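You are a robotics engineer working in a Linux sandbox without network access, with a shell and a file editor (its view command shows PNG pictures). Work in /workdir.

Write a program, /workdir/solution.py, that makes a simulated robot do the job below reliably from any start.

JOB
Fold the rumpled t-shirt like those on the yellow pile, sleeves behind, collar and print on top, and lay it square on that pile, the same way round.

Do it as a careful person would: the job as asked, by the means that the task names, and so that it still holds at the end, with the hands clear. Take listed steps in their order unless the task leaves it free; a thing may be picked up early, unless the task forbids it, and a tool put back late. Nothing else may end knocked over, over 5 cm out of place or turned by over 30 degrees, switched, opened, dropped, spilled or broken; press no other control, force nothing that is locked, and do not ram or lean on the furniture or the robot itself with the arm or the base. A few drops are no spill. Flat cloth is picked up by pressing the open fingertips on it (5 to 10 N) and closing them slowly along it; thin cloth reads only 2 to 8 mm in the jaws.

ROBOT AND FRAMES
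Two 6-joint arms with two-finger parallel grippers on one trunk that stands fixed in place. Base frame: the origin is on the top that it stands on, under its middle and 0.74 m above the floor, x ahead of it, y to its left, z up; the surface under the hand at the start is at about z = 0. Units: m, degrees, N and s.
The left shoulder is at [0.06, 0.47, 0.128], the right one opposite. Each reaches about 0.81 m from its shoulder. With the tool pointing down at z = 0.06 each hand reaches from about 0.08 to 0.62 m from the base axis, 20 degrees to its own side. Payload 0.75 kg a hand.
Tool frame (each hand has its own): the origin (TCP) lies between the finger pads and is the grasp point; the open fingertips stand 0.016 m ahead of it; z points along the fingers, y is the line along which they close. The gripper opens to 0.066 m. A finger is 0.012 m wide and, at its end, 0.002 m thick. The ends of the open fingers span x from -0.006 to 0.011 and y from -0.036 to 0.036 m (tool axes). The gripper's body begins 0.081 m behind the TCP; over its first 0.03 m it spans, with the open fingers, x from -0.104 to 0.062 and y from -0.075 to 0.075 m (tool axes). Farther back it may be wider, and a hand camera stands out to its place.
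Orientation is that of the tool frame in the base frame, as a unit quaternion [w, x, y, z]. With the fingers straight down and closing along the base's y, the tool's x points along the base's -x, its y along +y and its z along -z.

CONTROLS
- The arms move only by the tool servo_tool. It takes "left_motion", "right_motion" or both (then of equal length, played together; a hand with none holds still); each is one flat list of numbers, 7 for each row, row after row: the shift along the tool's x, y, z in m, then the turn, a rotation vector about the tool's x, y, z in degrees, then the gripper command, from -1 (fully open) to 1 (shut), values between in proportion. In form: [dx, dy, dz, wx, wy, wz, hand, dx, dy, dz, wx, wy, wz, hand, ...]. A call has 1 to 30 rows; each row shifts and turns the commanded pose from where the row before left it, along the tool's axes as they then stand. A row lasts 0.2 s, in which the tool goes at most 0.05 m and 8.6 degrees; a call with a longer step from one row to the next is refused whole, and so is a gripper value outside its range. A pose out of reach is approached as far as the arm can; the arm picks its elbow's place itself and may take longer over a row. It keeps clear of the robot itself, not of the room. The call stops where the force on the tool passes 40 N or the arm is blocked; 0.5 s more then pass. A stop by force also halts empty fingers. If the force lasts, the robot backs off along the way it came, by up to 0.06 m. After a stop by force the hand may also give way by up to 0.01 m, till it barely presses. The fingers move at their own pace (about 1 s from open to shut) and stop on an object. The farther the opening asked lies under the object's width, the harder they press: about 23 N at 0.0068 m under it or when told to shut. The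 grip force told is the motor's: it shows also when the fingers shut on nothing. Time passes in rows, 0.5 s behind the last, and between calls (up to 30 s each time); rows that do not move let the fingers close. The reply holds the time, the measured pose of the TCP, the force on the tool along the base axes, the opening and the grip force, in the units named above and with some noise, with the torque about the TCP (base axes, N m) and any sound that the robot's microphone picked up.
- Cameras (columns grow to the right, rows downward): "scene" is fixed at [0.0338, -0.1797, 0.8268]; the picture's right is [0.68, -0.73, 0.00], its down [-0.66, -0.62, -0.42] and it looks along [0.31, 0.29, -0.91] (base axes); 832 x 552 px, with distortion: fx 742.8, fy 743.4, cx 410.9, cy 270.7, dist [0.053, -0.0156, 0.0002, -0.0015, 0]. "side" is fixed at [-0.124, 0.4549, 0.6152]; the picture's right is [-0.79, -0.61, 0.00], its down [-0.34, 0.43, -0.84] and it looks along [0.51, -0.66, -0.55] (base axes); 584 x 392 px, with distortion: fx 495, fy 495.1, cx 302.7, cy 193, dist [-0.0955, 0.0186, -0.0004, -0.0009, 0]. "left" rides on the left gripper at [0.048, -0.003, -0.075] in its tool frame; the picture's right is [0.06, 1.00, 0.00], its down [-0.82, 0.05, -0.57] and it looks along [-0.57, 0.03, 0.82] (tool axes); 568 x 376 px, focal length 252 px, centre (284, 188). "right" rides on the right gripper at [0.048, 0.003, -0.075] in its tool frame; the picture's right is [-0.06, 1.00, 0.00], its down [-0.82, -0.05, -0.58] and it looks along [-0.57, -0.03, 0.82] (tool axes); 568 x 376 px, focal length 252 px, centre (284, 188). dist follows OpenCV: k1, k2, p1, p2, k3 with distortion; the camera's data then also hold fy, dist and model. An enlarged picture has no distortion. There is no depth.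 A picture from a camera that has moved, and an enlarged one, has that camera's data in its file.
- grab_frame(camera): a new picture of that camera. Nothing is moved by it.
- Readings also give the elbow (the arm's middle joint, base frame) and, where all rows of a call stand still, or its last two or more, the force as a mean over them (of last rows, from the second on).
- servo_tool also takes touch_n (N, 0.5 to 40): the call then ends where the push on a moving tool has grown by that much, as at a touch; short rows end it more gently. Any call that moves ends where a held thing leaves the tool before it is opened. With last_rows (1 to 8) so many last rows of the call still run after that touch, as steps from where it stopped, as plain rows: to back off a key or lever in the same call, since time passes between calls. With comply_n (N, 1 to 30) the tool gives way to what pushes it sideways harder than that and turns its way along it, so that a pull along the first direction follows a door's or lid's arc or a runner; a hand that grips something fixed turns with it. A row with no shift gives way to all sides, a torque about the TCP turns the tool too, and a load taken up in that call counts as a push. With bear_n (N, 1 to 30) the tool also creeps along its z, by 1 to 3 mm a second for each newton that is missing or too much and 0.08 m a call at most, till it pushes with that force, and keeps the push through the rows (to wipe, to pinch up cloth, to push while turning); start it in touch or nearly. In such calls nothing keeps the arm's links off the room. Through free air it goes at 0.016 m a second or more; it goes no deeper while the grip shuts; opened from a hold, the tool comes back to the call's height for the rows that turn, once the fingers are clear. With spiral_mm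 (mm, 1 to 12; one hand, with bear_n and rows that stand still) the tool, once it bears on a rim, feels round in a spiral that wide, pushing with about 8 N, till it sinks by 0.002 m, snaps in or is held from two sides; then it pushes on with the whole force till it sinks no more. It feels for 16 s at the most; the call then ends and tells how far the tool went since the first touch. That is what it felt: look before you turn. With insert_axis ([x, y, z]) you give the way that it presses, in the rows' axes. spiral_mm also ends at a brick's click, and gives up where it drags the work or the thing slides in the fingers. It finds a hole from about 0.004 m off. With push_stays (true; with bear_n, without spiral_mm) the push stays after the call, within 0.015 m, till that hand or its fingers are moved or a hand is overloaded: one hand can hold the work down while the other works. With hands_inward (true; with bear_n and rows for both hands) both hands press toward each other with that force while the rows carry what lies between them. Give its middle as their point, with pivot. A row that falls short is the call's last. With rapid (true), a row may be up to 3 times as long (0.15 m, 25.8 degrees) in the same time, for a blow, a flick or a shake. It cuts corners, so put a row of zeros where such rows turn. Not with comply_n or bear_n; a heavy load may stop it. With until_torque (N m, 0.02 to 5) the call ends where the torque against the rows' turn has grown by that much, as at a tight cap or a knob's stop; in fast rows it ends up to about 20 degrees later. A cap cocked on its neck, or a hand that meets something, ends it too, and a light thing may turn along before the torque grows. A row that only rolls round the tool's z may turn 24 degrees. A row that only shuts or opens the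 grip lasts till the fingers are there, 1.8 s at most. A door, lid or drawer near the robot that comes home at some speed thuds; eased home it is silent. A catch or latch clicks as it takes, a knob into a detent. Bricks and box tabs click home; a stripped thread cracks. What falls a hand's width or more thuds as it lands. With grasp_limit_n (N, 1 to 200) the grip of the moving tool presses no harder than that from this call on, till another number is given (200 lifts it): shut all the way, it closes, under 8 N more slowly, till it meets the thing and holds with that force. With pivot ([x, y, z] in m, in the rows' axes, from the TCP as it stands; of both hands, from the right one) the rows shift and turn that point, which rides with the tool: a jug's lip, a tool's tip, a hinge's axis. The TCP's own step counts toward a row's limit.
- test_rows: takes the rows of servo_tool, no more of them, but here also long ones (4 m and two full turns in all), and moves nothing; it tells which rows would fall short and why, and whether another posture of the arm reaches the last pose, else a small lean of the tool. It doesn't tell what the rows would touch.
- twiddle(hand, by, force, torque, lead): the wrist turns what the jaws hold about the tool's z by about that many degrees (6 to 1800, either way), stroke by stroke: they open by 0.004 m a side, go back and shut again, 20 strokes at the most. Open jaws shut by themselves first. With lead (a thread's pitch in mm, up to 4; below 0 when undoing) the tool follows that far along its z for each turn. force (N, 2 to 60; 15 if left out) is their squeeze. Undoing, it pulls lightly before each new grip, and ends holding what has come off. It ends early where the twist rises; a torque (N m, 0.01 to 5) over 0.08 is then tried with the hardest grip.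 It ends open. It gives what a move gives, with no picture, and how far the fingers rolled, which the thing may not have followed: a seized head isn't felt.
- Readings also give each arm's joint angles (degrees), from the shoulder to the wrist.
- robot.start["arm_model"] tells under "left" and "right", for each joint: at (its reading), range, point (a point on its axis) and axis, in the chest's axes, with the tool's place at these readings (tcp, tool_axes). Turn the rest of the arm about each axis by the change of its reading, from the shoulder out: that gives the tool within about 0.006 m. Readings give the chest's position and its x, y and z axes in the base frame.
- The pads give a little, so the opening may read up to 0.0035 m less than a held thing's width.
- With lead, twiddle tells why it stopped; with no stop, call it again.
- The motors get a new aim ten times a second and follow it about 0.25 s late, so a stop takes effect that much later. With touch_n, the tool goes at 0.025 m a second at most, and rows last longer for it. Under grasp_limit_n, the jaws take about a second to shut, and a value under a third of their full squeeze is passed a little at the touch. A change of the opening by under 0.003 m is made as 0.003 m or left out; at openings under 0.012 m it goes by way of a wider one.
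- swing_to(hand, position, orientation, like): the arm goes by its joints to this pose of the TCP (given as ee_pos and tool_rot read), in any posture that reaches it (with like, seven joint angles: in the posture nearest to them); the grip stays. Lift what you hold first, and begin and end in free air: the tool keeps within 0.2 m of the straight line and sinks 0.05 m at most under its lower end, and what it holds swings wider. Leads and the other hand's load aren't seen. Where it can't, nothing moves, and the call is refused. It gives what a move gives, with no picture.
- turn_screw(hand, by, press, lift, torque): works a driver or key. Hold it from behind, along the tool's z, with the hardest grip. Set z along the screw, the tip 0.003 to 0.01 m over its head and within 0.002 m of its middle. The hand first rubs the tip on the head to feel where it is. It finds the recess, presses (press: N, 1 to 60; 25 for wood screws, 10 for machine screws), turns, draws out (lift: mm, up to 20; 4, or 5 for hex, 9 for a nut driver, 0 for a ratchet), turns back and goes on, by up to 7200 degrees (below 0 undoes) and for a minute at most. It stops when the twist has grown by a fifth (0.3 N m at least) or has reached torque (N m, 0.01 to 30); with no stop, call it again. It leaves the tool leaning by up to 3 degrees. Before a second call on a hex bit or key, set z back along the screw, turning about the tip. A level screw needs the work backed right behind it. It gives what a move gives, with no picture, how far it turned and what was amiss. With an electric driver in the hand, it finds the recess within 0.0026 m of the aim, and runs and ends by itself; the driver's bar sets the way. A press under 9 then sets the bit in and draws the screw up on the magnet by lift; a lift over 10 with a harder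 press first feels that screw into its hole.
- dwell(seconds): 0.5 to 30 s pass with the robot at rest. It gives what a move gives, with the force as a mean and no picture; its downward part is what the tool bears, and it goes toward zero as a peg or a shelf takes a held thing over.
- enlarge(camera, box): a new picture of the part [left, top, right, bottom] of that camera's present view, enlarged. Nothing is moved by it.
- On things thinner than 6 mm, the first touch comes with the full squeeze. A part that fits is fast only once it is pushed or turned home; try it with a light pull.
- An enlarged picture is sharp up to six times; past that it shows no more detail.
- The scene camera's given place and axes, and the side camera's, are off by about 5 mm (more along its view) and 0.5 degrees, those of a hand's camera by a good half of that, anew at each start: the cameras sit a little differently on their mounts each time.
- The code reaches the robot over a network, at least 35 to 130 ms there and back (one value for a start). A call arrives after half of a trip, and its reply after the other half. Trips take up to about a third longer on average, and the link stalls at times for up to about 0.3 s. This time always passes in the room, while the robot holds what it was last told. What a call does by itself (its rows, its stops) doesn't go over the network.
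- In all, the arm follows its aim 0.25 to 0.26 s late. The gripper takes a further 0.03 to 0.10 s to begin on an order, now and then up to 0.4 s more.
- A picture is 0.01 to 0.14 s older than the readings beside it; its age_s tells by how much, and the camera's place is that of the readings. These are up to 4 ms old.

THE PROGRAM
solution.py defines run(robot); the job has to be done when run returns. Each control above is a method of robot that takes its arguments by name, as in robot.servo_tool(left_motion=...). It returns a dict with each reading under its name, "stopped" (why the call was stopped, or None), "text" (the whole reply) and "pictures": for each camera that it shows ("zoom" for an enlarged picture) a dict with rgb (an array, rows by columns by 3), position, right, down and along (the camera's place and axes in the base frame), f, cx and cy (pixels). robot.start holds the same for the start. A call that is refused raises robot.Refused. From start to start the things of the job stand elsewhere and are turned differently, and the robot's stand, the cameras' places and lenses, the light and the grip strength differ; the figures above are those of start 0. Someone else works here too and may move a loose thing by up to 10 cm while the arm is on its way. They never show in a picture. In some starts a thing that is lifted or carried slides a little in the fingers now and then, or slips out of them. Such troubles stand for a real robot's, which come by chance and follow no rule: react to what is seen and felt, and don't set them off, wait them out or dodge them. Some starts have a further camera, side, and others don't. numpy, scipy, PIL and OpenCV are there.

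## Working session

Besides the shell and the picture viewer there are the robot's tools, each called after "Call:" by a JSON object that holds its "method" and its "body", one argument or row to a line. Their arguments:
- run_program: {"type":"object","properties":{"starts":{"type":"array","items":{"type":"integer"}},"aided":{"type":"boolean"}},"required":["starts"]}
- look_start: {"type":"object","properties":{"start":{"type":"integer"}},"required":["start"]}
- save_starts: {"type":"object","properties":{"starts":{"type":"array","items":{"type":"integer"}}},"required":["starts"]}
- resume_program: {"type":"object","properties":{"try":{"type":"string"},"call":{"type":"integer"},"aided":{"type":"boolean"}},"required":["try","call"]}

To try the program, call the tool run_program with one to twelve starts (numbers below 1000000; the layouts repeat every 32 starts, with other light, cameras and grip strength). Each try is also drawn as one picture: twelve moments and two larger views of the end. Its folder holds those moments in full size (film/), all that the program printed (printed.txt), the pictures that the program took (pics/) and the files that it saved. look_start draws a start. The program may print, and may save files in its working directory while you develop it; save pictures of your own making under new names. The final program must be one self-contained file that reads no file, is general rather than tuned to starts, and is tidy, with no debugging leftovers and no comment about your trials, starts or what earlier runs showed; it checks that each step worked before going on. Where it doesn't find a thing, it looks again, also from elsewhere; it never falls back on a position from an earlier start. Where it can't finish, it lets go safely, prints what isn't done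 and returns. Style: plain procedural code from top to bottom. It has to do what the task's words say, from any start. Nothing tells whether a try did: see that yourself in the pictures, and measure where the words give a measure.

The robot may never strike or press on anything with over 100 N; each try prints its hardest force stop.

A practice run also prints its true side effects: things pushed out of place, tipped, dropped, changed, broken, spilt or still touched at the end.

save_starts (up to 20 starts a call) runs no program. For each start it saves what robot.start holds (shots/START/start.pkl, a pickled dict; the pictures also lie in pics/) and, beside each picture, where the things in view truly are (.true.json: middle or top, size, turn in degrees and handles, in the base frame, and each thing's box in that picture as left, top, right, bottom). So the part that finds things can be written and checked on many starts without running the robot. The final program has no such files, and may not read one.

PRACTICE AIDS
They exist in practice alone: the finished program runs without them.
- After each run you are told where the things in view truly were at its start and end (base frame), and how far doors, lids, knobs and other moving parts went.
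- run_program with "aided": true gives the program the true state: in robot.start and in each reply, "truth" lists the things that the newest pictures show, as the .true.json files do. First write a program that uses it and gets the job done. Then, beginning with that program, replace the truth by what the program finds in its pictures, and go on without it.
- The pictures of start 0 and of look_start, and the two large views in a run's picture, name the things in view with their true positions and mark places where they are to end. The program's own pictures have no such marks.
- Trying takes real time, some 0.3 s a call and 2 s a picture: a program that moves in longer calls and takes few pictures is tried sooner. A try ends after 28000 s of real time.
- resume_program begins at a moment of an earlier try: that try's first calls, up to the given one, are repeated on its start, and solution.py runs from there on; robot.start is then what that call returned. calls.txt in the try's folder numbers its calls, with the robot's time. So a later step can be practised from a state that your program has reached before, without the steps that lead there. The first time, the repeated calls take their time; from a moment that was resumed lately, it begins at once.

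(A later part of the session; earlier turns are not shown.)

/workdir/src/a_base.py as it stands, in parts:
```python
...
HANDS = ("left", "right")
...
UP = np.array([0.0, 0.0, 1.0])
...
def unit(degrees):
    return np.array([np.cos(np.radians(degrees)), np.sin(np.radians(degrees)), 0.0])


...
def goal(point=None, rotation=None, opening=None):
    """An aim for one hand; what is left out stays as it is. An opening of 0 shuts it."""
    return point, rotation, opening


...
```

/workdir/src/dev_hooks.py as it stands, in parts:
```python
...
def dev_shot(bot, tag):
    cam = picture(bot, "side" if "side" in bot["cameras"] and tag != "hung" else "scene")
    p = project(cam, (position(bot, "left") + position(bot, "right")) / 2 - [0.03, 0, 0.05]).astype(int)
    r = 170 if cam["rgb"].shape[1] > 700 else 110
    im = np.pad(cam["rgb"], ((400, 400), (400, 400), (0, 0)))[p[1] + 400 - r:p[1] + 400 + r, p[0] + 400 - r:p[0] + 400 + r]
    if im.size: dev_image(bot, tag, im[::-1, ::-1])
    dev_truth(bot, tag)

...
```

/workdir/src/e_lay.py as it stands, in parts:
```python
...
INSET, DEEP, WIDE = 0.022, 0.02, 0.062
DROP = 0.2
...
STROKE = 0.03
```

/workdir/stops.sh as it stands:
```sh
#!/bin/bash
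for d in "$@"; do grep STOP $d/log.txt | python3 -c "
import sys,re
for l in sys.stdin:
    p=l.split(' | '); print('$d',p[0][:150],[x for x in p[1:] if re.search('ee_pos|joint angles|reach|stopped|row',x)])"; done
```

```bash
cd /workdir && cat src/d_fold.py src/e_lay.py src/z_run.py src/dev_hooks.py; cat mk.sh; cat src/exp9.txt src/exp10.txt src/exp8.txt
```

```text
# ---------------------------------------------------------------- folding

def follow(body, old, new):
    """The body's frame moved along with the part of the outline that two maps share."""
    nearness = np.exp(-0.5 * (ndimage.distance_transform_edt(~(new["mask"] ^ ndimage.binary_erosion(new["mask"]))) / 2) ** 2)
    nearness = np.pad(nearness, 60).astype(np.float32)
    outline, best = outline_of(old) - body["hem"], (-1, None, None)
    for turn in sorted(np.arange(-20, 20.1, 1.0), key=abs):
        turned = Rotation.from_euler("z", turn, degrees=True).apply(outline) + body["hem"]
        cells = np.round((turned - new["points"][0, 0])[:, :2] / CELL).astype(int)
        corner = cells.min(0)
        stamp = np.zeros(np.ptp(cells, axis=0) + 1, np.float32)
        stamp[tuple((cells - corner).T)] = 1 / len(cells)
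        _, score, _, (column, row) = cv2.minMaxLoc(cv2.matchTemplate(nearness, stamp, cv2.TM_CCORR))
        if score > best[0] + 0.01:
            best = (score, turn, CELL * np.append(np.array([row, column]) - 60 - corner, 0))
    dev_log("follow", *best)  #D
    if best[0] < 0.3:
        raise Setback("the shirt has lost its shape")
    return {**body, "hem": body["hem"] + best[2], "heading": body["heading"] + best[1]}


def flat_shirt(bot):
    """Checks that the shirt lies flat and face down; returns the map and the body's frame."""
    view = look(bot)
    body = body_frame(view, 0)
    up, side = shirt_coordinates(body, view["cloth"])
    body["length"] = up[np.abs(side) < 0.08].max()
    dev_log("flat", body, side.min(), side.max())  #D
    return view, body


def fold_hem_corner(bot, hand, view, body, attempt):
    point = hem_corner(view, body, SIDE[hand], 0.002 + 0.003 * attempt)
    if not pinch(bot, view, {hand: (point, level_tool(hand, point, body["heading"]))}, 0.03):
        return False
    end = on_shirt(body, 0.014, SIDE[hand] * (HEM_WIDTH + 0.015 - BODY_WIDTH / 2))
    fold_over(bot, {hand: (end, tool(body["heading"], 25, body["heading"] + 90 * SIDE[hand]))})
    return True


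def fold_sleeve(bot, hand, view, body, attempt):
    outward = body["heading"] + 90 * SIDE[hand]
    point = tip(view["cloth"], outward, 0.012) - (0.002 + 0.004 * attempt) * unit(outward)
    if not pinch(bot, view, {hand: (point, level_tool(hand, point, body["heading"]))}, 0.026):
        return False
    up, side = shirt_coordinates(body, point)
    end = on_shirt(body, min(up, 0.29), SIDE[hand] * (CHEST_WIDTH + 0.015) - side)
    fold_over(bot, {hand: (end, tool(body["heading"]))}, 0.032)
    return True


HEM_WIDTH = 0.168
CHEST_WIDTH = 0.168


def fold_sides(bot, view, body):
    """Folds the sleeves and then the hem's corners in over the back."""
    for fold in (fold_sleeve, fold_hem_corner):
        for hand in HANDS:
            for attempt in range(4):
                done = fold(bot, hand, view, body, attempt)
                old, view = view, look(bot)
                body = follow(body, old, view)
                if done:
                    break
            else:
                raise Setback("a side could not be pinched")
    up, side = shirt_coordinates(body, view["cloth"])  #D
    dev_log("strip", *[[side[np.abs(up - u) < 0.005].max(), side[np.abs(up - u) < 0.005].min()] for u in (0.02, 0.1, 0.2, 0.3)], up.min(), up.max())  #D
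    return view, body


def fold_in_half(bot, view, body):
    """Takes the hem in both hands, draws the shirt straight and lays the hem on the shoulders."""
    for attempt in range(4):
        up, side = shirt_coordinates(body, view["cloth"])
        grips, across = {}, {}
        for hand in HANDS:
            across[hand] = SIDE[hand] * ((SIDE[hand] * side[up < 0.03]).max() - 0.018)
            edge = up[np.abs(side - across[hand]) < 0.008].min()
            point = on_shirt(body, edge + 0.004 + 0.003 * attempt, across[hand])
            grips[hand] = (point, level_tool(hand, point, body["heading"] - 88 * SIDE[hand], 35))
        if pinch(bot, view, grips, 0.034):
            break
        old, view = view, look(bot)
        body = follow(body, old, view)
    else:
        raise Setback("the hem could not be pinched")
    draw = np.clip(0.575 - (body["hem"] + bot["offset"]["right"])[0], 0.01, 0.06)
    carry(bot, {hand: goal(at_height(bot["aim"][hand][0] + draw * unit(body["heading"]), 0.035)) for hand in HANDS},
          stride=0.02)
    ends = {}
    for hand in HANDS:
        end = on_shirt(body, HEM_END - draw, across[hand])
        ends[hand] = (end, tilt(level_tool(hand, end, body["heading"] - 88 * SIDE[hand], 35), 28, body["heading"]))
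    fold_over(bot, ends, 0.035)


HEM_END = 0.365


# ---------------------------------------------------------------- laying it on the pile

def measure_pile(bot):
    """Finds the pile again and looks closely at its two near corners."""
    pile = find_pile(bot, [bot["pile"]["middle"], *PILE_GUESSES])
    seen, corners = {}, {}
    for hand in HANDS:
        seen[hand] = (pile["middle"] - pile["length"] / 2 * unit(pile["heading"])
                      + SIDE[hand] * pile["width"] / 2 * unit(pile["heading"] + 90))
        above = at_height(seen[hand] + [0.03, -0.01 * SIDE[hand], 0], pile["top"] + 0.06)
        outward = above - SHOULDER["right"]
        above[:2] += max(0.17 - np.hypot(*outward[:2]), 0) * unit(bearing(outward))[:2]
        move(bot, {"right": goal(above + 0.05 * UP, tool(0, 15, 180))}, {"right": goal(above)})
        offset = find_offset(bot, "right", pile["view"], seen[hand], np.zeros(3))
        if offset is None:
            raise Setback("the pile's corners are not to be seen")
        corners[hand] = seen[hand] + offset
    move(bot, {"right": goal(above + 0.1 * UP)})
    edge = corners["left"] - corners["right"]
    heading = bearing(edge) - 90
    middle = (corners["left"] + corners["right"]) / 2 + PILE_LENGTH / 2 * unit(heading)
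    bot["pile"] = {**pile, "middle": middle, "heading": heading, "width": np.linalg.norm(edge), "length": PILE_LENGTH}
    dev_log("pile fine", bot["pile"], "top est", 0.385 - 0.325 * np.linalg.norm(edge) / pile["width"])  #D


def take_by_the_fold(bot):
    """Takes a deep bite at both ends of the fold, which keeps the sides folded in; returns the line between the grips."""
    for attempt in range(4):
        view = look(bot, 0.012)
        box = rectangle(view["cloth"])
        out = (view["cloth"] - box["middle"]) @ unit(box["heading"])
        side = (view["cloth"] - box["middle"]) @ unit(box["heading"] + 90)
        slope, end = edge_line(side, out, np.arange(-0.06, 0.061, 0.01))
        heading = box["heading"] - np.degrees(np.arctan(slope))
        grips = {}
        for hand in HANDS:
            across = SIDE[hand] * ((SIDE[hand] * side[np.abs(out - end + 0.025) < 0.012]).max() - INSET)
            point = (box["middle"] + (end + slope * across - DEEP) * unit(box["heading"])
                     + across * unit(box["heading"] + 90))
            grips[hand] = (point, level_tool(hand, point, heading - 90 * SIDE[hand], 32))
        dev_log("packet", box, heading)  #D
        dev_marks(bot, view, [grips[hand][0] for hand in HANDS])  #D
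        if pinch(bot, view, grips, WIDE, clearance=0.055):
            return grips["left"][0] - grips["right"][0]
    raise Setback("the folded shirt could not be pinched")


INSET, DEEP, WIDE = 0.022, 0.02, 0.062
DROP = 0.2
PILE_LENGTH = 0.197


def draped(pile, span, hanging, skew):
    """Where the two grips are while so much of the folded shirt still hangs over its place on the pile.

    With a skew it rises from the pile along a slanted line, which brings both grips toward the left arm.
    """
    foot = pile["middle"] + (min(hanging, DROP) - pile["length"] / 2) * unit(pile["heading"])
    line = unit(pile["heading"] + 90 + skew)
    rise = np.radians(np.interp(hanging, (0.04, 0.1, DROP), (55, 72, 90)))
    upward = np.sin(rise) * UP - np.cos(rise) * unit(pile["heading"] + skew)
    sine, cosine = np.sin(np.radians(skew)), np.cos(np.radians(skew))
    middle = at_height(foot, pile["top"] + 0.005) + hanging * (sine * line + cosine * upward)
    return {hand: middle + SIDE[hand] * span / 2 * (cosine * line - sine * upward) for hand in HANDS}


def lay_on_pile(bot):
    """Lifts the folded shirt by its fold and drapes it onto the pile from the far edge, print up."""
    line = take_by_the_fold(bot)
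    pile, span = bot["pile"], np.linalg.norm(line)
    apart = bot["offset"]["left"] - bot["offset"]["right"]
    heading = bearing(line) - 90
    carry(bot, *[{hand: goal(at_height(bot["aim"][hand][0], z) - back * unit(heading)) for hand in HANDS}
                 for back, z in ((0.005, 0.07), (0.05, 0.14), (0.09, 0.19), (0.07, 0.29))], stride=0.025)
    dev_rep(bot, "hung")  #D
    dev_close(bot, "hung", dev_mid(bot) - [0, 0, 0.09], 0.15, ("side",))  #D
    stations = []
    for hanging in (DROP + 0.025, DROP, 0.16, 0.13, 0.1, 0.07, 0.04):
        for skew in np.arange(0, 30, 0.5):
            grips = draped(pile, span, hanging, skew)
            grips["left"] = grips["left"] + apart
            reach = grips["left"] - SHOULDER["left"]
            if np.linalg.norm(reach) < min(0.792, 0.777 + 0.1 * grips["left"][2]):
                break
        dev_log("station", grips, skew)  #D
        yaw = pile["heading"] + skew
        stations.append({"left": goal(grips["left"], tool(yaw - 85, 40, bearing(reach))),
                         "right": goal(grips["right"], tool(yaw + 90, 25, yaw + 90))})
    carry(bot, stations[0], stride=0.025)
    dev_rep(bot, "over")  #D
    dev_shot(bot, "over")  #D
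    carry(bot, *stations[1:], stride=0.02)
    dev_rep(bot, "laid")  #D
    dev_shot(bot, "laid")  #D
    move(bot, {hand: goal(opening=0.025) for hand in HANDS},
         {hand: goal(bot["aim"][hand][0] - STROKE * unit(pile["heading"])) for hand in HANDS}, stride=0.012)
    release(bot, HANDS)


STROKE = 0.03
PILE_GUESSES = [np.array([x, y, 0]) for x, y in ((0.29, -0.32), (0.4, -0.25), (0.3, -0.45))]


def begin(robot):
    bot = {"robot": robot, "reading": robot.start, "cameras": list(robot.start["pictures"]),
           "offset": {hand: np.zeros(3) for hand in HANDS}, "looks": {hand: 0 for hand in HANDS}}
    if "left_ee_pos" not in robot.start: bot["reading"] = robot.dwell(seconds=0.5)  #D
    bot["aim"] = {hand: (position(bot, hand), orientation(bot, hand), FULL_OPENING) for hand in HANDS}
    return bot


def work(bot):
    bot["pile"] = find_pile(bot, PILE_GUESSES)
    lay_sideways(bot)
    lay_face_down(bot, 0)
    turn_collar_out(bot)
    view, body = flat_shirt(bot)
    view, body = fold_sides(bot, view, body)
    fold_in_half(bot, view, body)
    park(bot)
    measure_pile(bot)
    lay_on_pile(bot)
    park(bot)
    view_from_above(bot, bot["pile"]["view"]["cloth"].mean(0), 0.075)
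    dev_log("END", DEV["truth"])


def run(robot):
    bot = begin(robot)
    try:
        work(bot)
    except Exception as e:
        import traceback
        dev_log(traceback.format_exc())
        print(repr(e), traceback.extract_tb(e.__traceback__)[2].name)


# ======== development hooks
import pickle
DEV = {"n": 0, "k": 0, "truth": None}
def dev_fmt(v):
    if isinstance(v, np.ndarray): return str(np.round(v, 4).tolist())
    if isinstance(v, (float, np.floating)): return f"{v:.4f}"
    if isinstance(v, dict): return "{" + " ".join(f"{k}={dev_fmt(x)}" for k, x in v.items() if k not in ("view", "camera")) + "}"
    if isinstance(v, (list, tuple)): return "[" + " ".join(dev_fmt(x) for x in v) + "]"
    return str(v)
def dev_log(*a):
    with open("log.txt", "a") as f: print(f"#{DEV['n']}", *[dev_fmt(x) for x in a], file=f)
def dev_call(bot, reply):
    DEV["n"] += 1
    t = [t for t in reply.get("truth") or [] if t["name"] == "yellow t-shirt"]
    if t: DEV["truth"] = t[0]
    head = reply["text"].split("clock")[0].strip()
    if "left_ee_pos" in reply and (head or reply["stopped"]): dev_log("NOTE", reply["stopped"], head[:300].replace("\n", " | "))
def dev_rep(bot, tag):
    r = bot["reading"]
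    dev_log(tag, f"t={r['clock']}", *[f"{h[0]}: p={r[h+'_ee_pos']} e={dev_fmt(position(bot,h)-bot['aim'][h][0])} F={r[h+'_wrist_force']} gap={r[h+'_finger_gap']};" for h in HANDS])
def dev_pinch(bot, pts):
    r = bot["reading"]
    dev_log("pinch", f"t={r['clock']}", *[f"{h[0]}: p={r[h+'_ee_pos']} miss={dev_fmt((position(bot,h)-p)[:2])} Fz={r[h+'_wrist_force'][2]} gap={r[h+'_finger_gap']};" for h, p in pts.items()])
def dev_image(bot, tag, im):
    DEV["k"] += 1
    cv2.imwrite(f"d{DEV['k']:02d}_{DEV['n']:03d}_{tag}.png", np.ascontiguousarray(np.clip(im, 0, 255).astype(np.uint8)[::-1, ::-1, ::-1]))
def dev_draw(view, pts=()):
    im = view["colours"].copy()
    im[view["mask"] ^ ndimage.binary_erosion(view["mask"])] = (255, 0, 255)
    for p in pts:
        i, j = np.round((p[:2] - view["points"][0, 0, :2]) / CELL).astype(int)
        cv2.circle(im, (int(j), int(i)), 2, (255, 0, 0), -1)
    return im[:, 100:]
def dev_view(bot, view):
    t = DEV["truth"]
    dev_log("look", f"t={bot['reading']['clock']}", "err", bot["offset"], *(["own", t["own_corners"], "neck", t["neck"], t["lies_open"], t["top_z"]] if t else []))
    dev_image(bot, "look", dev_draw(view))
    with open(f"state_{DEV['n']:03d}.pkl", "wb") as f:
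        pickle.dump({k: ({a: b for a, b in v.items() if a != "view"} if k == "pile" else v) for k, v in bot.items() if k not in ("robot", "reading")}, f)
def dev_marks(bot, view, pts): dev_image(bot, "marks", dev_draw(view, pts))
def dev_match(bot, hand, colours, inside, mapped, best, score, shift, point, expected):
    im = colours * (0.4 + 0.6 * inside[..., None]); n = im.shape[0]
    m = mapped[best[0]:best[0] + n, best[1]:best[1] + n]
    im[m ^ ndimage.binary_erosion(m, border_value=1)] = (255, 0, 255)
    cv2.circle(im, (int(n // 2 + shift[1] / CELL), int(n // 2 + shift[0] / CELL)), 1, (255, 0, 0), -1)
    dev_log("match", hand, point[:2], "shift", shift, "total", shift + expected[:2], "score", float(score))
    dev_image(bot, "match_" + hand[0], cv2.resize(im, (240, 240), interpolation=cv2.INTER_NEAREST))

STARTS={0: [0.034, -0.18, 0.827], 1: [0.118, -0.062, 0.84], 2: [0.09, -0.075, 1.126], 3: [0.082, 0.245, 0.841], 4: [0.123, 0.183, 0.867], 5: [0.023, 0.111, 0.885], 6: [0.121, -0.018, 0.852], 7: [0.036, -0.157, 1.06], 8: [0.265, 0.063, 0.86], 9: [0.027, -0.13, 0.803], 10: [0.07, -0.081, 0.821], 11: [0.191, 0.188, 0.916], 12: [-0.026, 0.156, 0.808], 13: [0.123, -0.011, 0.881], 14: [0.07, 0.204, 0.866], 15: [0.106, 0.035, 0.858], 16: [0.05, 0.151, 0.876], 17: [0.118, 0.139, 0.867], 18: [0.091, 0.147, 0.911], 19: [0.142, -0.205, 1.075], 20: [0.078, 0.196, 0.859], 21: [0.088, 0.053, 0.837], 22: [0.054, 0.066, 1.064], 23: [0.079, -0.069, 0.842], 24: [0.094, -0.123, 1.034], 25: [0.111, 0.05, 0.882], 26: [0.006, 0.14, 0.844], 27: [0.087, -0.006, 1.071], 28: [0.046, 0.017, 0.844], 29: [-0.013, 0.004, 1.085], 30: [0.018, 0.079, 0.856], 31: [0.102, 0.166, 0.868]}
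def dev_start(bot):
    p = np.array(bot['robot'].start['pictures']['scene']['position'])
    return min(STARTS, key=lambda k: np.linalg.norm(p - STARTS[k]))

def dev_shot(bot, tag):
    cam = picture(bot, "side" if "side" in bot["cameras"] and tag != "hung" else "scene")
    p = project(cam, (position(bot, "left") + position(bot, "right")) / 2 - [0.03, 0, 0.05]).astype(int)
    r = 170 if cam["rgb"].shape[1] > 700 else 110
    im = np.pad(cam["rgb"], ((400, 400), (400, 400), (0, 0)))[p[1] + 400 - r:p[1] + 400 + r, p[0] + 400 - r:p[0] + 400 + r]
    if im.size: dev_image(bot, tag, im[::-1, ::-1])
    dev_truth(bot, tag)

def dev_elbow(step):
    for hand, (point, rotation, _) in step.items():
        w = point - WRIST_TO_TCP * rotation.apply(UP) - SHOULDER[hand]
        d = np.linalg.norm(w)
        s = np.arcsin(w[2] / d) + np.arccos(min(d / (2 * ARM_LINK), 1))
        e = SHOULDER[hand] + ARM_LINK * (np.cos(s) * unit(bearing(w)) + np.sin(s) * UP)
        if hand == "left" and e[1] > max(0.5, DEV.get("elbow", 0) + 0.005):
            DEV["elbow"] = e[1]; dev_log("ELBOW", e, point)

def dev_end(bot):
    park(bot)
    p = bot["pile"]
    view_from_above(bot, p["middle"], 0.075)
    move(bot, {"right": goal(np.array([p["middle"][0] - 0.02, p["middle"][1] + 0.2, 0.2]), tool(-90, 25, -90))})
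    cam = picture(bot, "right")
    dev_image(bot, "fromleft", cam["rgb"][:260, 100:468][::-1, ::-1])
    dev_truth(bot, "END")
    park(bot)

def dev_truth(bot, tag):
    t = DEV["truth"]
    if t: dev_log(tag, "hem", np.array(t["own_corners"][:2]), "cuffs", np.array(t["own_corners"][2:]), "neck", np.array(t["neck"]), "top", t["top_z"], "corners", np.array(t["corners"])[:, :2])
def dev_resume(bot, run):
    import glob
    d = f"/workdir/runs/{run}_start{dev_start(bot)}"
    calls = [l.split() for l in open(d + "/calls.txt") if l[0].isdigit()]
    fs = {int(f[-7:-4]): f for f in glob.glob(d + "/state_*.pkl")}
    n = min((c for c in calls if int(c[0]) in fs), key=lambda c: abs(float(c[1]) - bot["reading"]["clock"]))[0]
    bot.update(pickle.load(open(fs[int(n)], "rb")))
    dev_log("resumed", n)

def dev_close(bot, tag, point, size=0.2, names=("scene", "side")):
    for name in names:
        if name not in bot["cameras"]: continue
        cam = bot["robot"].start["pictures"].get(name) or DEV.setdefault(name, None) or picture(bot, name)
        DEV[name] = cam
        p = project(cam, np.array(point)); r = size * cam["f"] / np.linalg.norm(np.array(point) - cam["position"])
        h, w = cam["rgb"].shape[:2]
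        box = [int(max(p[0] - r, 0)), int(max(p[1] - r, 0)), int(min(p[0] + r, w)), int(min(p[1] + r, h))]
        if box[2] - box[0] < 20 or box[3] - box[1] < 20: continue
        reply = bot["robot"].enlarge(camera=name, box=box); dev_call(bot, reply)
        dev_image(bot, tag, reply["pictures"]["zoom"]["rgb"][::-1, ::-1])
    dev_truth(bot, tag)
def dev_load(bot, path):
    bot.update(pickle.load(open("/workdir/runs/" + path, "rb")))
def dev_variant():
    import os
    lines = open("/workdir/variants.txt").read().split("\n")
    open("/workdir/variants.txt", "w").write("\n".join(lines[1:]))
    globals().update(eval("dict(" + lines[0] + ")")); dev_log("VARIANT", lines[0]); print(lines[0])
def dev_mid(bot): return (position(bot, "left") + position(bot, "right")) / 2
#!/bin/bash
# mk.sh [extra files]: development build; mk.sh final: clean build
cd /workdir/src
if [ "$1" = final ]; then cat [a-z]_*.py | grep -v '#D$' > ../solution.py
else cat [a-z]_*.py dev_hooks.py "$@" > ../solution.py; fi
cd ..; python3 -m py_compile solution.py; date

def work(bot):
    bot["pile"] = find_pile(bot, PILE_GUESSES)
    lay_sideways(bot)
    lay_face_down(bot, 0)
    turn_collar_out(bot)
    view, body = flat_shirt(bot)
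    view, body = fold_sides(bot, view, body)
    fold_in_half(bot, view, body)
    park(bot)
    measure_pile(bot)
    lay_on_pile(bot)
    dev_end(bot)

def work(bot):
    dev_load(bot, "046_start6/state_027.pkl"); dev_variant()
    bot["pile"].update(middle=np.array([0.305,-0.36,0]), heading=0)
    lay_on_pile(bot)
    dev_end(bot)

def work(bot):
    dev_resume(bot, "037")
    view = look(bot)
    body = body_frame(view, 0)
    dev_log("body", body)
    fold_in_half(bot, view, body)
    park(bot)
    dev_close(bot, "packet", on_shirt(body, 0.25, 0), 0.15, ("side",))
    measure_pile(bot)
    lay_on_pile(bot)
    dev_end(bot)
```

```bash
cd /workdir && cat multi.py ends.py lg.sh; ls runs/056_start6 runs/055_start6; cat runs/056_start6/log.txt; ./multi.py 055,056 'marks|hung|over|laid|above|fromleft' 220
```

```text
#!/usr/bin/env python3
# multi.py run,run,.. regex height: one row per try
import sys,glob,re,cv2,numpy as np
cv2.imwrite("v/a.png",np.zeros((20,20,3),np.uint8))
pat,H=sys.argv[2],int(sys.argv[3])
runs=sys.argv[1].split(',')
if runs[0].startswith('last'): runs=sorted({d.split('/')[1][:3] for d in glob.glob('runs/*')})[-int(runs[0][4:] or 1):]
rows=[]
for d in [d for r in runs for d in sorted(glob.glob(f'runs/{r}_*'),key=lambda d:int(d.split('start')[1]))]:
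    if sys.argv[4:] and d.split('start')[1] not in sys.argv[4:]: continue
    ims=[]
    for f in sorted(glob.glob(d+'/d*.png')):
        if not re.search(pat,f.split('/')[-1]): continue
        im=cv2.imread(f)
        if re.search('look|marks',f): im=im[25:275,60:300]
        if 'above' in f: im=im[30:190,30:190]
        im=cv2.resize(im,(int(im.shape[1]*H/im.shape[0]),H),interpolation=cv2.INTER_AREA if H<im.shape[0] else cv2.INTER_CUBIC)
        cv2.putText(im,d.split('/')[1].replace('_start','/')+':'+f.split('/')[-1][4:-4],(2,12),0,.42,(255,255,255),1);ims.append(im)
    if rows and sum(i.shape[1] for i in rows[-1]+ims)>1900 or not rows: rows.append([])
    for im in ims:
        if sum(i.shape[1] for i in rows[-1])+im.shape[1]>1900: rows.append([])
        rows[-1].append(im)
rows=[np.hstack(r) for r in rows if r];w=max(r.shape[1] for r in rows)
cv2.imwrite('v/a.png',np.vstack([np.pad(r,((0,2),(0,w-r.shape[1]),(0,0))) for r in rows]))
#!/usr/bin/env python3
# ends.py run regex [starts]: the last 'above' picture (cropped) and other end pictures per start
import sys,glob,re,cv2,numpy as np
run=sys.argv[1]; pat=sys.argv[2]; H=int(sys.argv[3])
if run=='last': run=sorted(glob.glob('runs/*'))[-1].split('/')[1][:3]
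ds=sorted([d for r in run.split(',') for d in glob.glob(f'runs/{r}_*')],key=lambda d:int(d.split('start')[1]))
if sys.argv[4:]: ds=[d for d in ds if d.split('start')[1] in sys.argv[4:]]
ims=[]
for d in ds:
    fs=[f for f in sorted(glob.glob(d+'/d*.png')) if re.search(pat,f)]+sorted(glob.glob(d+'/d*above.png'))[-1:]
    for f in fs:
        im=cv2.imread(f)
        if 'above' in f: im=im[30:190,30:190]
        im=cv2.resize(im,(int(im.shape[1]*H/im.shape[0]),H),interpolation=cv2.INTER_CUBIC)
        cv2.putText(im,d.split('/')[1][:3]+'/'+d.split('start')[1],(2,12),0,.45,(255,255,255),1);ims.append(im)
rows=[[]]
for im in ims:
    if sum(i.shape[1] for i in rows[-1])+im.shape[1]>1900: rows.append([])
    rows[-1].append(im)
rows=[np.hstack(r) for r in rows];w=max(r.shape[1] for r in rows)
cv2.imwrite('v/a.png',np.vstack([np.pad(r,((0,2),(0,w-r.shape[1]),(0,0))) for r in rows]))
#!/bin/bash
# lg.sh n regex: the logs of the last n runs
n=$1; pat=$2; shift; shift
for r in $(ls runs | cut -c1-3 | uniq | tail -$n); do for d in $(ls -d runs/${r}_* | sort -t t -k3 -n); do
if [ -n "$1" ] && ! echo " $* " | grep -q " ${d##*start} "; then continue; fi
echo "== $d"; ./stops.sh $d | cut -c1-420; sed -E 's/e=\[[^]]*\] F=\[[^]]*\]//g' $d/log.txt | grep -v STOP | grep -E "$pat" | cut -c1-250; done; done; date
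runs/055_start6:
calls.txt
d01_002_look.png
d02_002_marks.png
d03_004_match_l.png
d04_005_match_r.png
d05_015_hung.png
d06_017_over.png
d07_019_laid.png
d08_025_above.png
d09_027_fromleft.png
film
film.png
log.txt
pics
printed.txt
solution.py
state_002.pkl

runs/056_start6:
calls.txt
d01_002_look.png
d02_002_marks.png
d03_004_match_l.png
d04_005_match_r.png
d05_015_hung.png
d06_017_over.png
d07_019_laid.png
d08_025_above.png
d09_027_fromleft.png
film
film.png
log.txt
pics
printed.txt
solution.py
state_002.pkl
#0 VARIANT INSET=0.028,STROKE=0.0
#2 look t=174.6 err {left=[-0.001, -0.003, 0.0] right=[0.005, 0.008, 0.0]} own [[0.2520 0.0450 0.0170] [0.2500 -0.0130 0.0190] [0.2880 0.0690 0.0190] [0.3060 0.0140 0.0060]] neck [0.2090 0.0320 0.0020] 0.3000 0.0420
#2 packet {middle=[0.3019, 0.0347, 0.0] heading=1.2454 length=0.2140 width=0.1832} 0.0003
#4 match left [0.388, 0.1002] shift [0.0, 0.014] total [-0.001, 0.011] score 0.9598
#5 match right [0.388, -0.0262] shift [0.0, 0.0] total [0.005, 0.008] score 0.9194
#12 pinch t=189.5 l: p=[0.3855, 0.1083, 0.018] miss=[-0.0015, -0.0029] Fz=10.9 gap=0.0085; r: p=[0.3908, -0.0143, 0.0284] miss=[-0.0022, 0.0039] Fz=9.5 gap=0.0083;
#13 hung t=193.0 l: p=[0.3138, 0.1164, 0.2899] e=[-0.0018, 0.0016, -0.0001] F=[-10.0, 7.3, -8.3] gap=0.0076; r: p=[0.3154, -0.02, 0.2939] e=[-0.0048, 0.0002, 0.0039] F=[-10.8, -10.0, -8.7] gap=0.0078;
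#15 hung hem [[0.28, 0.076, 0.156], [0.29, -0.009, 0.157]] cuffs [[0.288, 0.074, 0.18], [0.321, 0.022, 0.194]] neck [0.311, 0.037, 0.096] top 0.3020 corners [[0.257, 0.11], [0.265, -0.021], [0.325, -0.051], [0.317, 0.134]]
#15 station {left=[0.3667, -0.246, 0.2639] right=[0.4061, -0.3588, 0.2987]} 16.0000
#15 station {left=[0.3672, -0.2515, 0.2388] right=[0.4076, -0.3636, 0.2747]} 16.5000
#15 station {left=[0.3213, -0.273, 0.2056] right=[0.3515, -0.3897, 0.2338]} 13.0000
#15 station {left=[0.2913, -0.2856, 0.18] right=[0.3134, -0.4053, 0.2003]} 9.5000
#15 station {left=[0.2643, -0.2941, 0.1533] right=[0.2794, -0.4155, 0.1659]} 6.0000
#15 station {left=[0.2377, -0.2992, 0.1251] right=[0.2467, -0.4214, 0.1301]} 2.5000
#15 station {left=[0.2164, -0.3001, 0.0955] right=[0.2247, -0.4224, 0.1]} 2.5000
#16 over t=197.0 l: p=[0.3687, -0.2476, 0.258] e=[0.002, -0.0016, -0.0059] F=[-7.9, 22.9, -2.9] gap=0.0071; r: p=[0.4046, -0.3587, 0.2997] e=[-0.0015, 0.0001, 0.001] F=[-11.8, 0.3, -8.3] gap=0.0078;
#17 over hem [[0.365, -0.303, 0.134], [0.376, -0.363, 0.164]] cuffs [[0.381, -0.296, 0.168], [0.421, -0.351, 0.19]] neck [0.421, -0.359, 0.09] top 0.3080 corners [[0.352, -0.379], [0.405, -0.404], [0.423, -0.273], [0.383, -0.232]]
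#18 laid t=201.9 l: p=[0.2198, -0.3014, 0.1035] e=[0.0034, -0.0013, 0.008] F=[1.6, -7.9, 4.9] gap=0.0076; r: p=[0.2243, -0.4183, 0.1003] e=[-0.0004, 0.0041, 0.0003] F=[9.8, -1.0, 1.7] gap=0.0078;
#19 laid hem [[0.296, -0.314, 0.063], [0.302, -0.405, 0.066]] cuffs [[0.282, -0.332, 0.066], [0.309, -0.383, 0.08]] neck [0.398, -0.39, 0.063] top 0.1210 corners [[0.214, -0.439], [0.383, -0.453], [0.401, -0.315], [0.239, -0.286]]
#27 END hem [[0.293, -0.31, 0.063], [0.302, -0.401, 0.065]] cuffs [[0.281, -0.327, 0.066], [0.307, -0.378, 0.079]] neck [0.399, -0.384, 0.063] top 0.1160 corners [[0.189, -0.438], [0.386, -0.447], [0.4, -0.308], [0.215, -0.277]]
```

View /workdir/v/a.png

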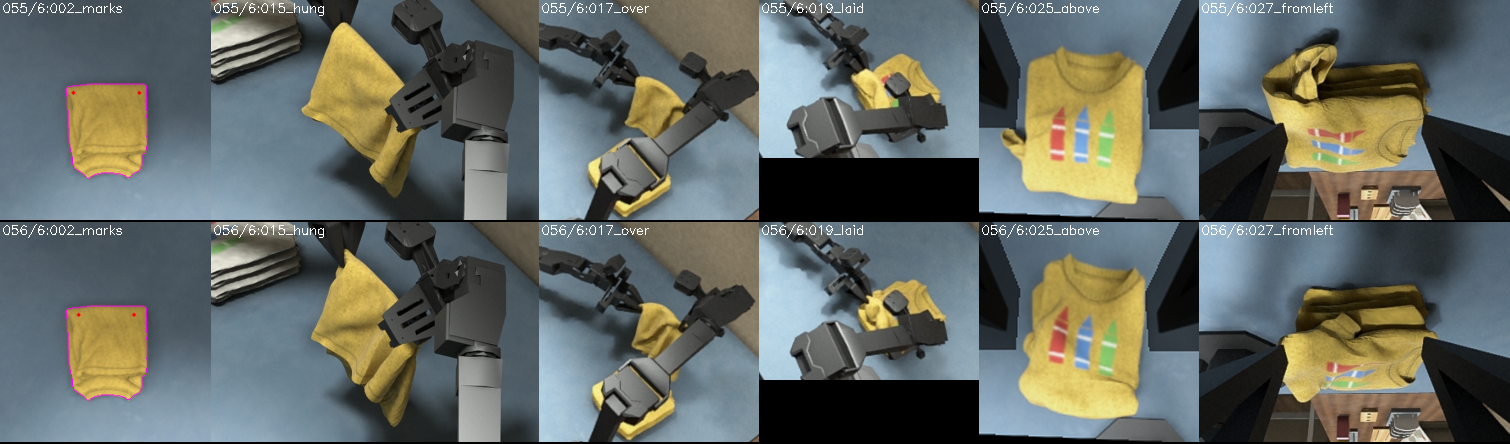

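View /workdir/start0/pics/000_scene.png

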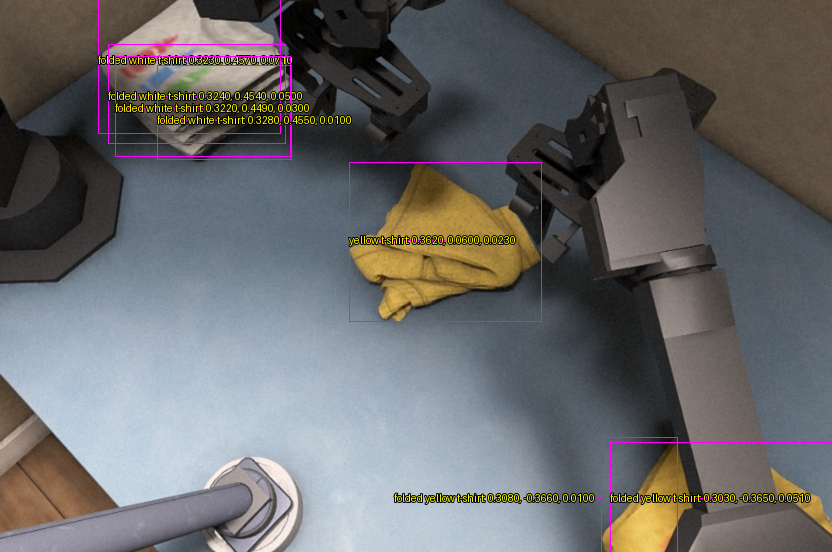

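```bash
cd /workdir && grep -E "laid|END|pinch|over" runs/055_start6/log.txt | cut -c1-330; python3 - <<'E'
import re
s=open('src/e_lay.py').read()
s=s.replace('''    foot = pile["middle"] + (min(hanging, DROP) - pile["length"] / 2) * unit(pile["heading"])
''','''    foot = pile["middle"] + (min(hanging, DROP) + AHEAD - pile["length"] / 2) * unit(pile["heading"])
''')
s=s.replace("hanging * (sine * line + cosine * upward)","hanging * (SWAY * sine * line + cosine * upward)")
s=s.replace("INSET, DEEP, WIDE = 0.022, 0.02, 0.062","INSET, DEEP, WIDE = 0.028, 0.02, 0.062\nAHEAD, SWAY, LAST, OPEN, SINK = 0.0, 1.4, 0.04, 0.025, 0.0")
s=s.replace("0.1, 0.07, 0.04):","0.1, 0.07, LAST):")
s=s.replace('''{hand: goal(opening=0.025) for hand in HANDS},
         {hand: goal(bot["aim"][hand][0] - STROKE * unit(pile["heading"])) for hand in HANDS}, stride=0.012)''','''{hand: goal(opening=OPEN) for hand in HANDS},
         {hand: goal(bot["aim"][hand][0] - STROKE * unit(pile["heading"]) - SINK * UP) for hand in HANDS}, stride=0.012)
    dev_shot(bot, "stroked")  #D''')
open('src/e_lay.py','w').write(s)
E
printf 'AHEAD=0.015,STROKE=0.03\nAHEAD=0.005,STROKE=0.03,OPEN=0.04\nAHEAD=0.01,STROKE=0.03,DEEP=0.012,WIDE=0.055,INSET=0.03\n' > variants.txt; ./mk.sh exp10.txt
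```

```text
#12 pinch t=186.1 l: p=[0.3862, 0.1236, 0.0163] miss=[-0.0008, -0.0016] Fz=9.9 gap=0.0037; r: p=[0.3898, -0.0255, 0.0282] miss=[-0.0032, 0.0047] Fz=8.4 gap=0.0085;
#16 over t=193.8 l: p=[0.3751, -0.244, 0.2613] e=[0.0025, -0.0017, -0.006] F=[-10.3, 21.7, -3.0] gap=0.0032; r: p=[0.409, -0.3828, 0.3019] e=[-0.0026, -0.0008, 0.0008] F=[-13.1, 1.5, -8.7] gap=0.008;
#17 over hem [[0.37, -0.292, 0.135], [0.385, -0.382, 0.167]] cuffs [[0.374, -0.31, 0.165], [0.42, -0.345, 0.177]] neck [0.412, -0.349, 0.09] top 0.3110 corners [[0.339, -0.273], [0.359, -0.4], [0.415, -0.401], [0.392, -0.233]]
#18 laid t=198.8 l: p=[0.2291, -0.2877, 0.0906] e=[0.0115, 0.0001, -0.0072] F=[8.6, -28.5, 2.6] gap=0.0032; r: p=[0.2232, -0.4316, 0.0983] e=[-0.0004, 0.0036, 0.0005] F=[9.8, -2.3, 3.3] gap=0.008;
#19 laid hem [[0.272, -0.255, 0.013], [0.288, -0.427, 0.07]] cuffs [[0.291, -0.339, 0.065], [0.311, -0.38, 0.085]] neck [0.391, -0.377, 0.063] top 0.1150 corners [[0.207, -0.445], [0.393, -0.428], [0.381, -0.281], [0.216, -0.261]]
#27 END hem [[0.268, -0.233, 0.034], [0.28, -0.426, 0.069]] cuffs [[0.287, -0.335, 0.065], [0.299, -0.378, 0.086]] neck [0.38, -0.374, 0.063] top 0.0940 corners [[0.167, -0.444], [0.384, -0.425], [0.367, -0.28], [0.17, -0.28]]
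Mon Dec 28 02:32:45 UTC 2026
```

Call:
{"method": "resume_program", "body": {
  "try": "046_start6",
  "call": 118,
  "aided": true
}}

```text
start 6: the program ran to its end; ended at 218 s after 29 calls; force stops 0; side effects: none; picture: runs/057_start6/film.png
truly, at the start (base frame, m): yellow t-shirt middle [0.313, 0.099, 0.023], its own corners (two of the hem, then the upper outer ends) [[0.398, 0.133, 0.002], [0.319, 0.18, 0.015], [0.244, 0.177, 0.011], [0.364, 0.005, 0.001]], the middle of its top edge [0.202, 0.115, 0.015], 24% lying open; folded white t-shirt middle [0.323, 0.457, 0.071], turned -91.0 degrees; folded white t-shirt middle [0.324, 0.454, 0.05], turned -90.0 degrees; folded yellow t-shirt middle [0.303, -0.365, 0.051], turned -90.0 degrees; folded white t-shirt middle [0.322, 0.449, 0.03], turned -89.0 degrees; folded yellow t-shirt middle [0.303, -0.371, 0.03], turned -89.0 degrees; folded yellow t-shirt middle [0.308, -0.366, 0.01], turned -91.0 degrees; folded white t-shirt middle [0.328, 0.455, 0.01], turned -91.0 degrees
truly, at the end (base frame, m): yellow t-shirt middle [0.273, -0.355, 0.079], its own corners (two of the hem, then the upper outer ends) [[0.299, -0.301, 0.068], [0.307, -0.395, 0.065], [0.295, -0.315, 0.07], [0.311, -0.377, 0.083]], the middle of its top edge [0.399, -0.363, 0.063], 29% lying open; folded white t-shirt middle [0.323, 0.457, 0.071], turned -91.0 degrees; folded yellow t-shirt middle [0.303, -0.365, 0.051], turned -90.0 degrees; folded white t-shirt middle [0.324, 0.454, 0.05], turned -90.0 degrees; folded yellow t-shirt middle [0.303, -0.371, 0.03], turned -89.0 degrees; folded white t-shirt middle [0.322, 0.449, 0.03], turned -89.0 degrees; folded yellow t-shirt middle [0.308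, -0.366, 0.01], turned -91.0 degrees; folded white t-shirt middle [0.328, 0.455, 0.01], turned -91.0 degrees; caddy cross wall middle [0.455, -0.763, 0.037], turned 0.0 degrees; marker plate middle [0.335, -0.79, 0.008], turned -90.0 degrees
AHEAD=0.015,STROKE=0.03
```

Call:
{"method": "resume_program", "body": {
  "try": "046_start6",
  "call": 118,
  "aided": true
}}

```text
start 6: the program ran to its end; ended at 219 s after 28 calls; force stops 0; side effects: none; picture: runs/058_start6/film.png
truly, at the start (base frame, m): yellow t-shirt middle [0.313, 0.099, 0.023], its own corners (two of the hem, then the upper outer ends) [[0.398, 0.133, 0.002], [0.319, 0.18, 0.015], [0.244, 0.177, 0.011], [0.364, 0.005, 0.001]], the middle of its top edge [0.202, 0.115, 0.015], 24% lying open; folded white t-shirt middle [0.323, 0.457, 0.071], turned -91.0 degrees; folded white t-shirt middle [0.324, 0.454, 0.05], turned -90.0 degrees; folded yellow t-shirt middle [0.303, -0.365, 0.051], turned -90.0 degrees; folded white t-shirt middle [0.322, 0.449, 0.03], turned -89.0 degrees; folded yellow t-shirt middle [0.303, -0.371, 0.03], turned -89.0 degrees; folded yellow t-shirt middle [0.308, -0.366, 0.01], turned -91.0 degrees; folded white t-shirt middle [0.328, 0.455, 0.01], turned -91.0 degrees
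truly, at the end (base frame, m): yellow t-shirt middle [0.261, -0.357, 0.078], its own corners (two of the hem, then the upper outer ends) [[0.298, -0.301, 0.066], [0.29, -0.387, 0.064], [0.284, -0.321, 0.068], [0.302, -0.376, 0.085]], the middle of its top edge [0.384, -0.353, 0.064], 30% lying open; folded white t-shirt middle [0.323, 0.457, 0.071], turned -91.0 degrees; folded white t-shirt middle [0.324, 0.454, 0.05], turned -90.0 degrees; folded yellow t-shirt middle [0.303, -0.364, 0.051], turned -90.0 degrees; folded yellow t-shirt middle [0.302, -0.371, 0.03], turned -89.0 degrees; folded white t-shirt middle [0.322, 0.449, 0.03], turned -89.0 degrees; folded yellow t-shirt middle [0.308, -0.365, 0.01], turned -91.0 degrees; folded white t-shirt middle [0.328, 0.455, 0.01], turned -91.0 degrees; caddy cross wall middle [0.455, -0.763, 0.037], turned 0.0 degrees; marker plate middle [0.335, -0.79, 0.008], turned -90.0 degrees
AHEAD=0.005,STROKE=0.03,OPEN=0.04
```

Call:
{"method": "resume_program", "body": {
  "try": "046_start6",
  "call": 118,
  "aided": true
}}

```text
start 6: the program ran to its end; ended at 216 s after 29 calls; force stops 0; side effects: none; picture: runs/059_start6/film.png
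truly, at the start (base frame, m): yellow t-shirt middle [0.313, 0.099, 0.023], its own corners (two of the hem, then the upper outer ends) [[0.398, 0.133, 0.002], [0.319, 0.18, 0.015], [0.244, 0.177, 0.011], [0.364, 0.005, 0.001]], the middle of its top edge [0.202, 0.115, 0.015], 24% lying open; folded white t-shirt middle [0.323, 0.457, 0.071], turned -91.0 degrees; folded white t-shirt middle [0.324, 0.454, 0.05], turned -90.0 degrees; folded yellow t-shirt middle [0.303, -0.365, 0.051], turned -90.0 degrees; folded white t-shirt middle [0.322, 0.449, 0.03], turned -89.0 degrees; folded yellow t-shirt middle [0.303, -0.371, 0.03], turned -89.0 degrees; folded yellow t-shirt middle [0.308, -0.366, 0.01], turned -91.0 degrees; folded white t-shirt middle [0.328, 0.455, 0.01], turned -91.0 degrees
truly, at the end (base frame, m): yellow t-shirt middle [0.288, -0.341, 0.076], its own corners (two of the hem, then the upper outer ends) [[0.309, -0.292, 0.066], [0.319, -0.409, 0.07], [0.318, -0.29, 0.066], [0.329, -0.354, 0.078]], the middle of its top edge [0.416, -0.332, 0.05], 29% lying open; folded white t-shirt middle [0.323, 0.457, 0.071], turned -91.0 degrees; folded yellow t-shirt middle [0.303, -0.364, 0.051], turned -90.0 degrees; folded white t-shirt middle [0.324, 0.454, 0.05], turned -90.0 degrees; folded yellow t-shirt middle [0.302, -0.371, 0.03], turned -89.0 degrees; folded white t-shirt middle [0.322, 0.449, 0.03], turned -89.0 degrees; folded yellow t-shirt middle [0.308, -0.366, 0.01], turned -91.0 degrees; folded white t-shirt middle [0.328, 0.455, 0.01], turned -91.0 degrees; caddy cross wall middle [0.455, -0.763, 0.037], turned 0.0 degrees; marker plate middle [0.335, -0.79, 0.008], turned -90.0 degrees
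AHEAD=0.01,STROKE=0.03,DEEP=0.012,WIDE=0.055,INSET=0.03
```

```bash
cd /workdir && ./lg.sh 3 'VARIANT|pinch|laid hem|stroked|END|Error'; ./multi.py last3 'hung|laid|stroked|above|fromleft' 250
```

```text
== runs/057_start6
#0 VARIANT AHEAD=0.015,STROKE=0.03
#12 pinch t=189.4 l: p=[0.3853, 0.1083, 0.018] miss=[-0.0017, -0.0029] Fz=10.5 gap=0.0087; r: p=[0.3904, -0.014, 0.0285] miss=[-0.0026, 0.0042] Fz=9.6 gap=0.0087;
#19 laid hem [[0.304, -0.308, 0.069], [0.311, -0.397, 0.064]] cuffs [[0.297, -0.32, 0.072], [0.318, -0.38, 0.082]] neck [0.409, -0.367, 0.06] top 0.1200 corners [[0.229, -0.437], [0.414, -0.413], [0.401, -0.285], [0.237, -0.295]]
#21 stroked hem [[0.299, -0.305, 0.067], [0.306, -0.396, 0.065]] cuffs [[0.294, -0.317, 0.072], [0.31, -0.38, 0.082]] neck [0.4, -0.367, 0.063] top 0.1200 corners [[0.204, -0.433], [0.384, -0.436], [0.393, -0.282], [0.234, -0.279]]
#28 END hem [[0.299, -0.301, 0.068], [0.307, -0.395, 0.065]] cuffs [[0.295, -0.315, 0.07], [0.311, -0.377, 0.083]] neck [0.399, -0.363, 0.063] top 0.1190 corners [[0.194, -0.434], [0.384, -0.434], [0.392, -0.278], [0.218, -0.275]]
== runs/058_start6
#0 VARIANT AHEAD=0.005,STROKE=0.03,OPEN=0.04
#11 pinch t=188.9 l: p=[0.3848, 0.1099, 0.0183] miss=[-0.0022, -0.0013] Fz=8.3 gap=0.0083; r: p=[0.3905, -0.0142, 0.0285] miss=[-0.0025, 0.004] Fz=9.8 gap=0.008;
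#18 laid hem [[0.301, -0.31, 0.063], [0.292, -0.396, 0.063]] cuffs [[0.293, -0.329, 0.064], [0.31, -0.384, 0.084]] neck [0.395, -0.368, 0.063] top 0.1180 corners [[0.213, -0.437], [0.391, -0.432], [0.385, -0.283], [0.243, -0.282]]
#20 stroked hem [[0.301, -0.308, 0.067], [0.293, -0.393, 0.064]] cuffs [[0.289, -0.327, 0.068], [0.306, -0.381, 0.085]] neck [0.388, -0.362, 0.063] top 0.1150 corners [[0.203, -0.294], [0.19, -0.439], [0.382, -0.436], [0.373, -0.276]]
#27 END hem [[0.298, -0.301, 0.066], [0.29, -0.387, 0.064]] cuffs [[0.284, -0.321, 0.068], [0.302, -0.376, 0.085]] neck [0.384, -0.353, 0.064] top 0.1070 corners [[0.196, -0.282], [0.174, -0.438], [0.381, -0.427], [0.367, -0.268]]
== runs/059_start6
#0 VARIANT AHEAD=0.01,STROKE=0.03,DEEP=0.012,WIDE=0.055,INSET=0.03
#12 pinch t=185.3 l: p=[0.3931, 0.106, 0.0192] miss=[-0.0019, -0.0033] Fz=13.9 gap=0.0071; r: p=[0.3996, -0.0108, 0.0282] miss=[-0.0014, 0.0032] Fz=8.5 gap=0.0076;
#19 laid hem [[0.315, -0.304, 0.067], [0.321, -0.415, 0.072]] cuffs [[0.325, -0.302, 0.068], [0.335, -0.367, 0.08]] neck [0.415, -0.351, 0.041] top 0.1160 corners [[0.222, -0.311], [0.228, -0.435], [0.421, -0.414], [0.401, -0.269]]
#21 stroked hem [[0.309, -0.3, 0.068], [0.319, -0.413, 0.071]] cuffs [[0.319, -0.298, 0.068], [0.331, -0.363, 0.079]] neck [0.413, -0.343, 0.046] top 0.1120 corners [[0.217, -0.295], [0.2, -0.433], [0.415, -0.417], [0.392, -0.262]]
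#28 END hem [[0.309, -0.292, 0.066], [0.319, -0.409, 0.07]] cuffs [[0.318, -0.29, 0.066], [0.329, -0.354, 0.078]] neck [0.416, -0.332, 0.05] top 0.1130 corners [[0.209, -0.289], [0.198, -0.426], [0.418, -0.405], [0.386, -0.257]]
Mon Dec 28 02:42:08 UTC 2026
```

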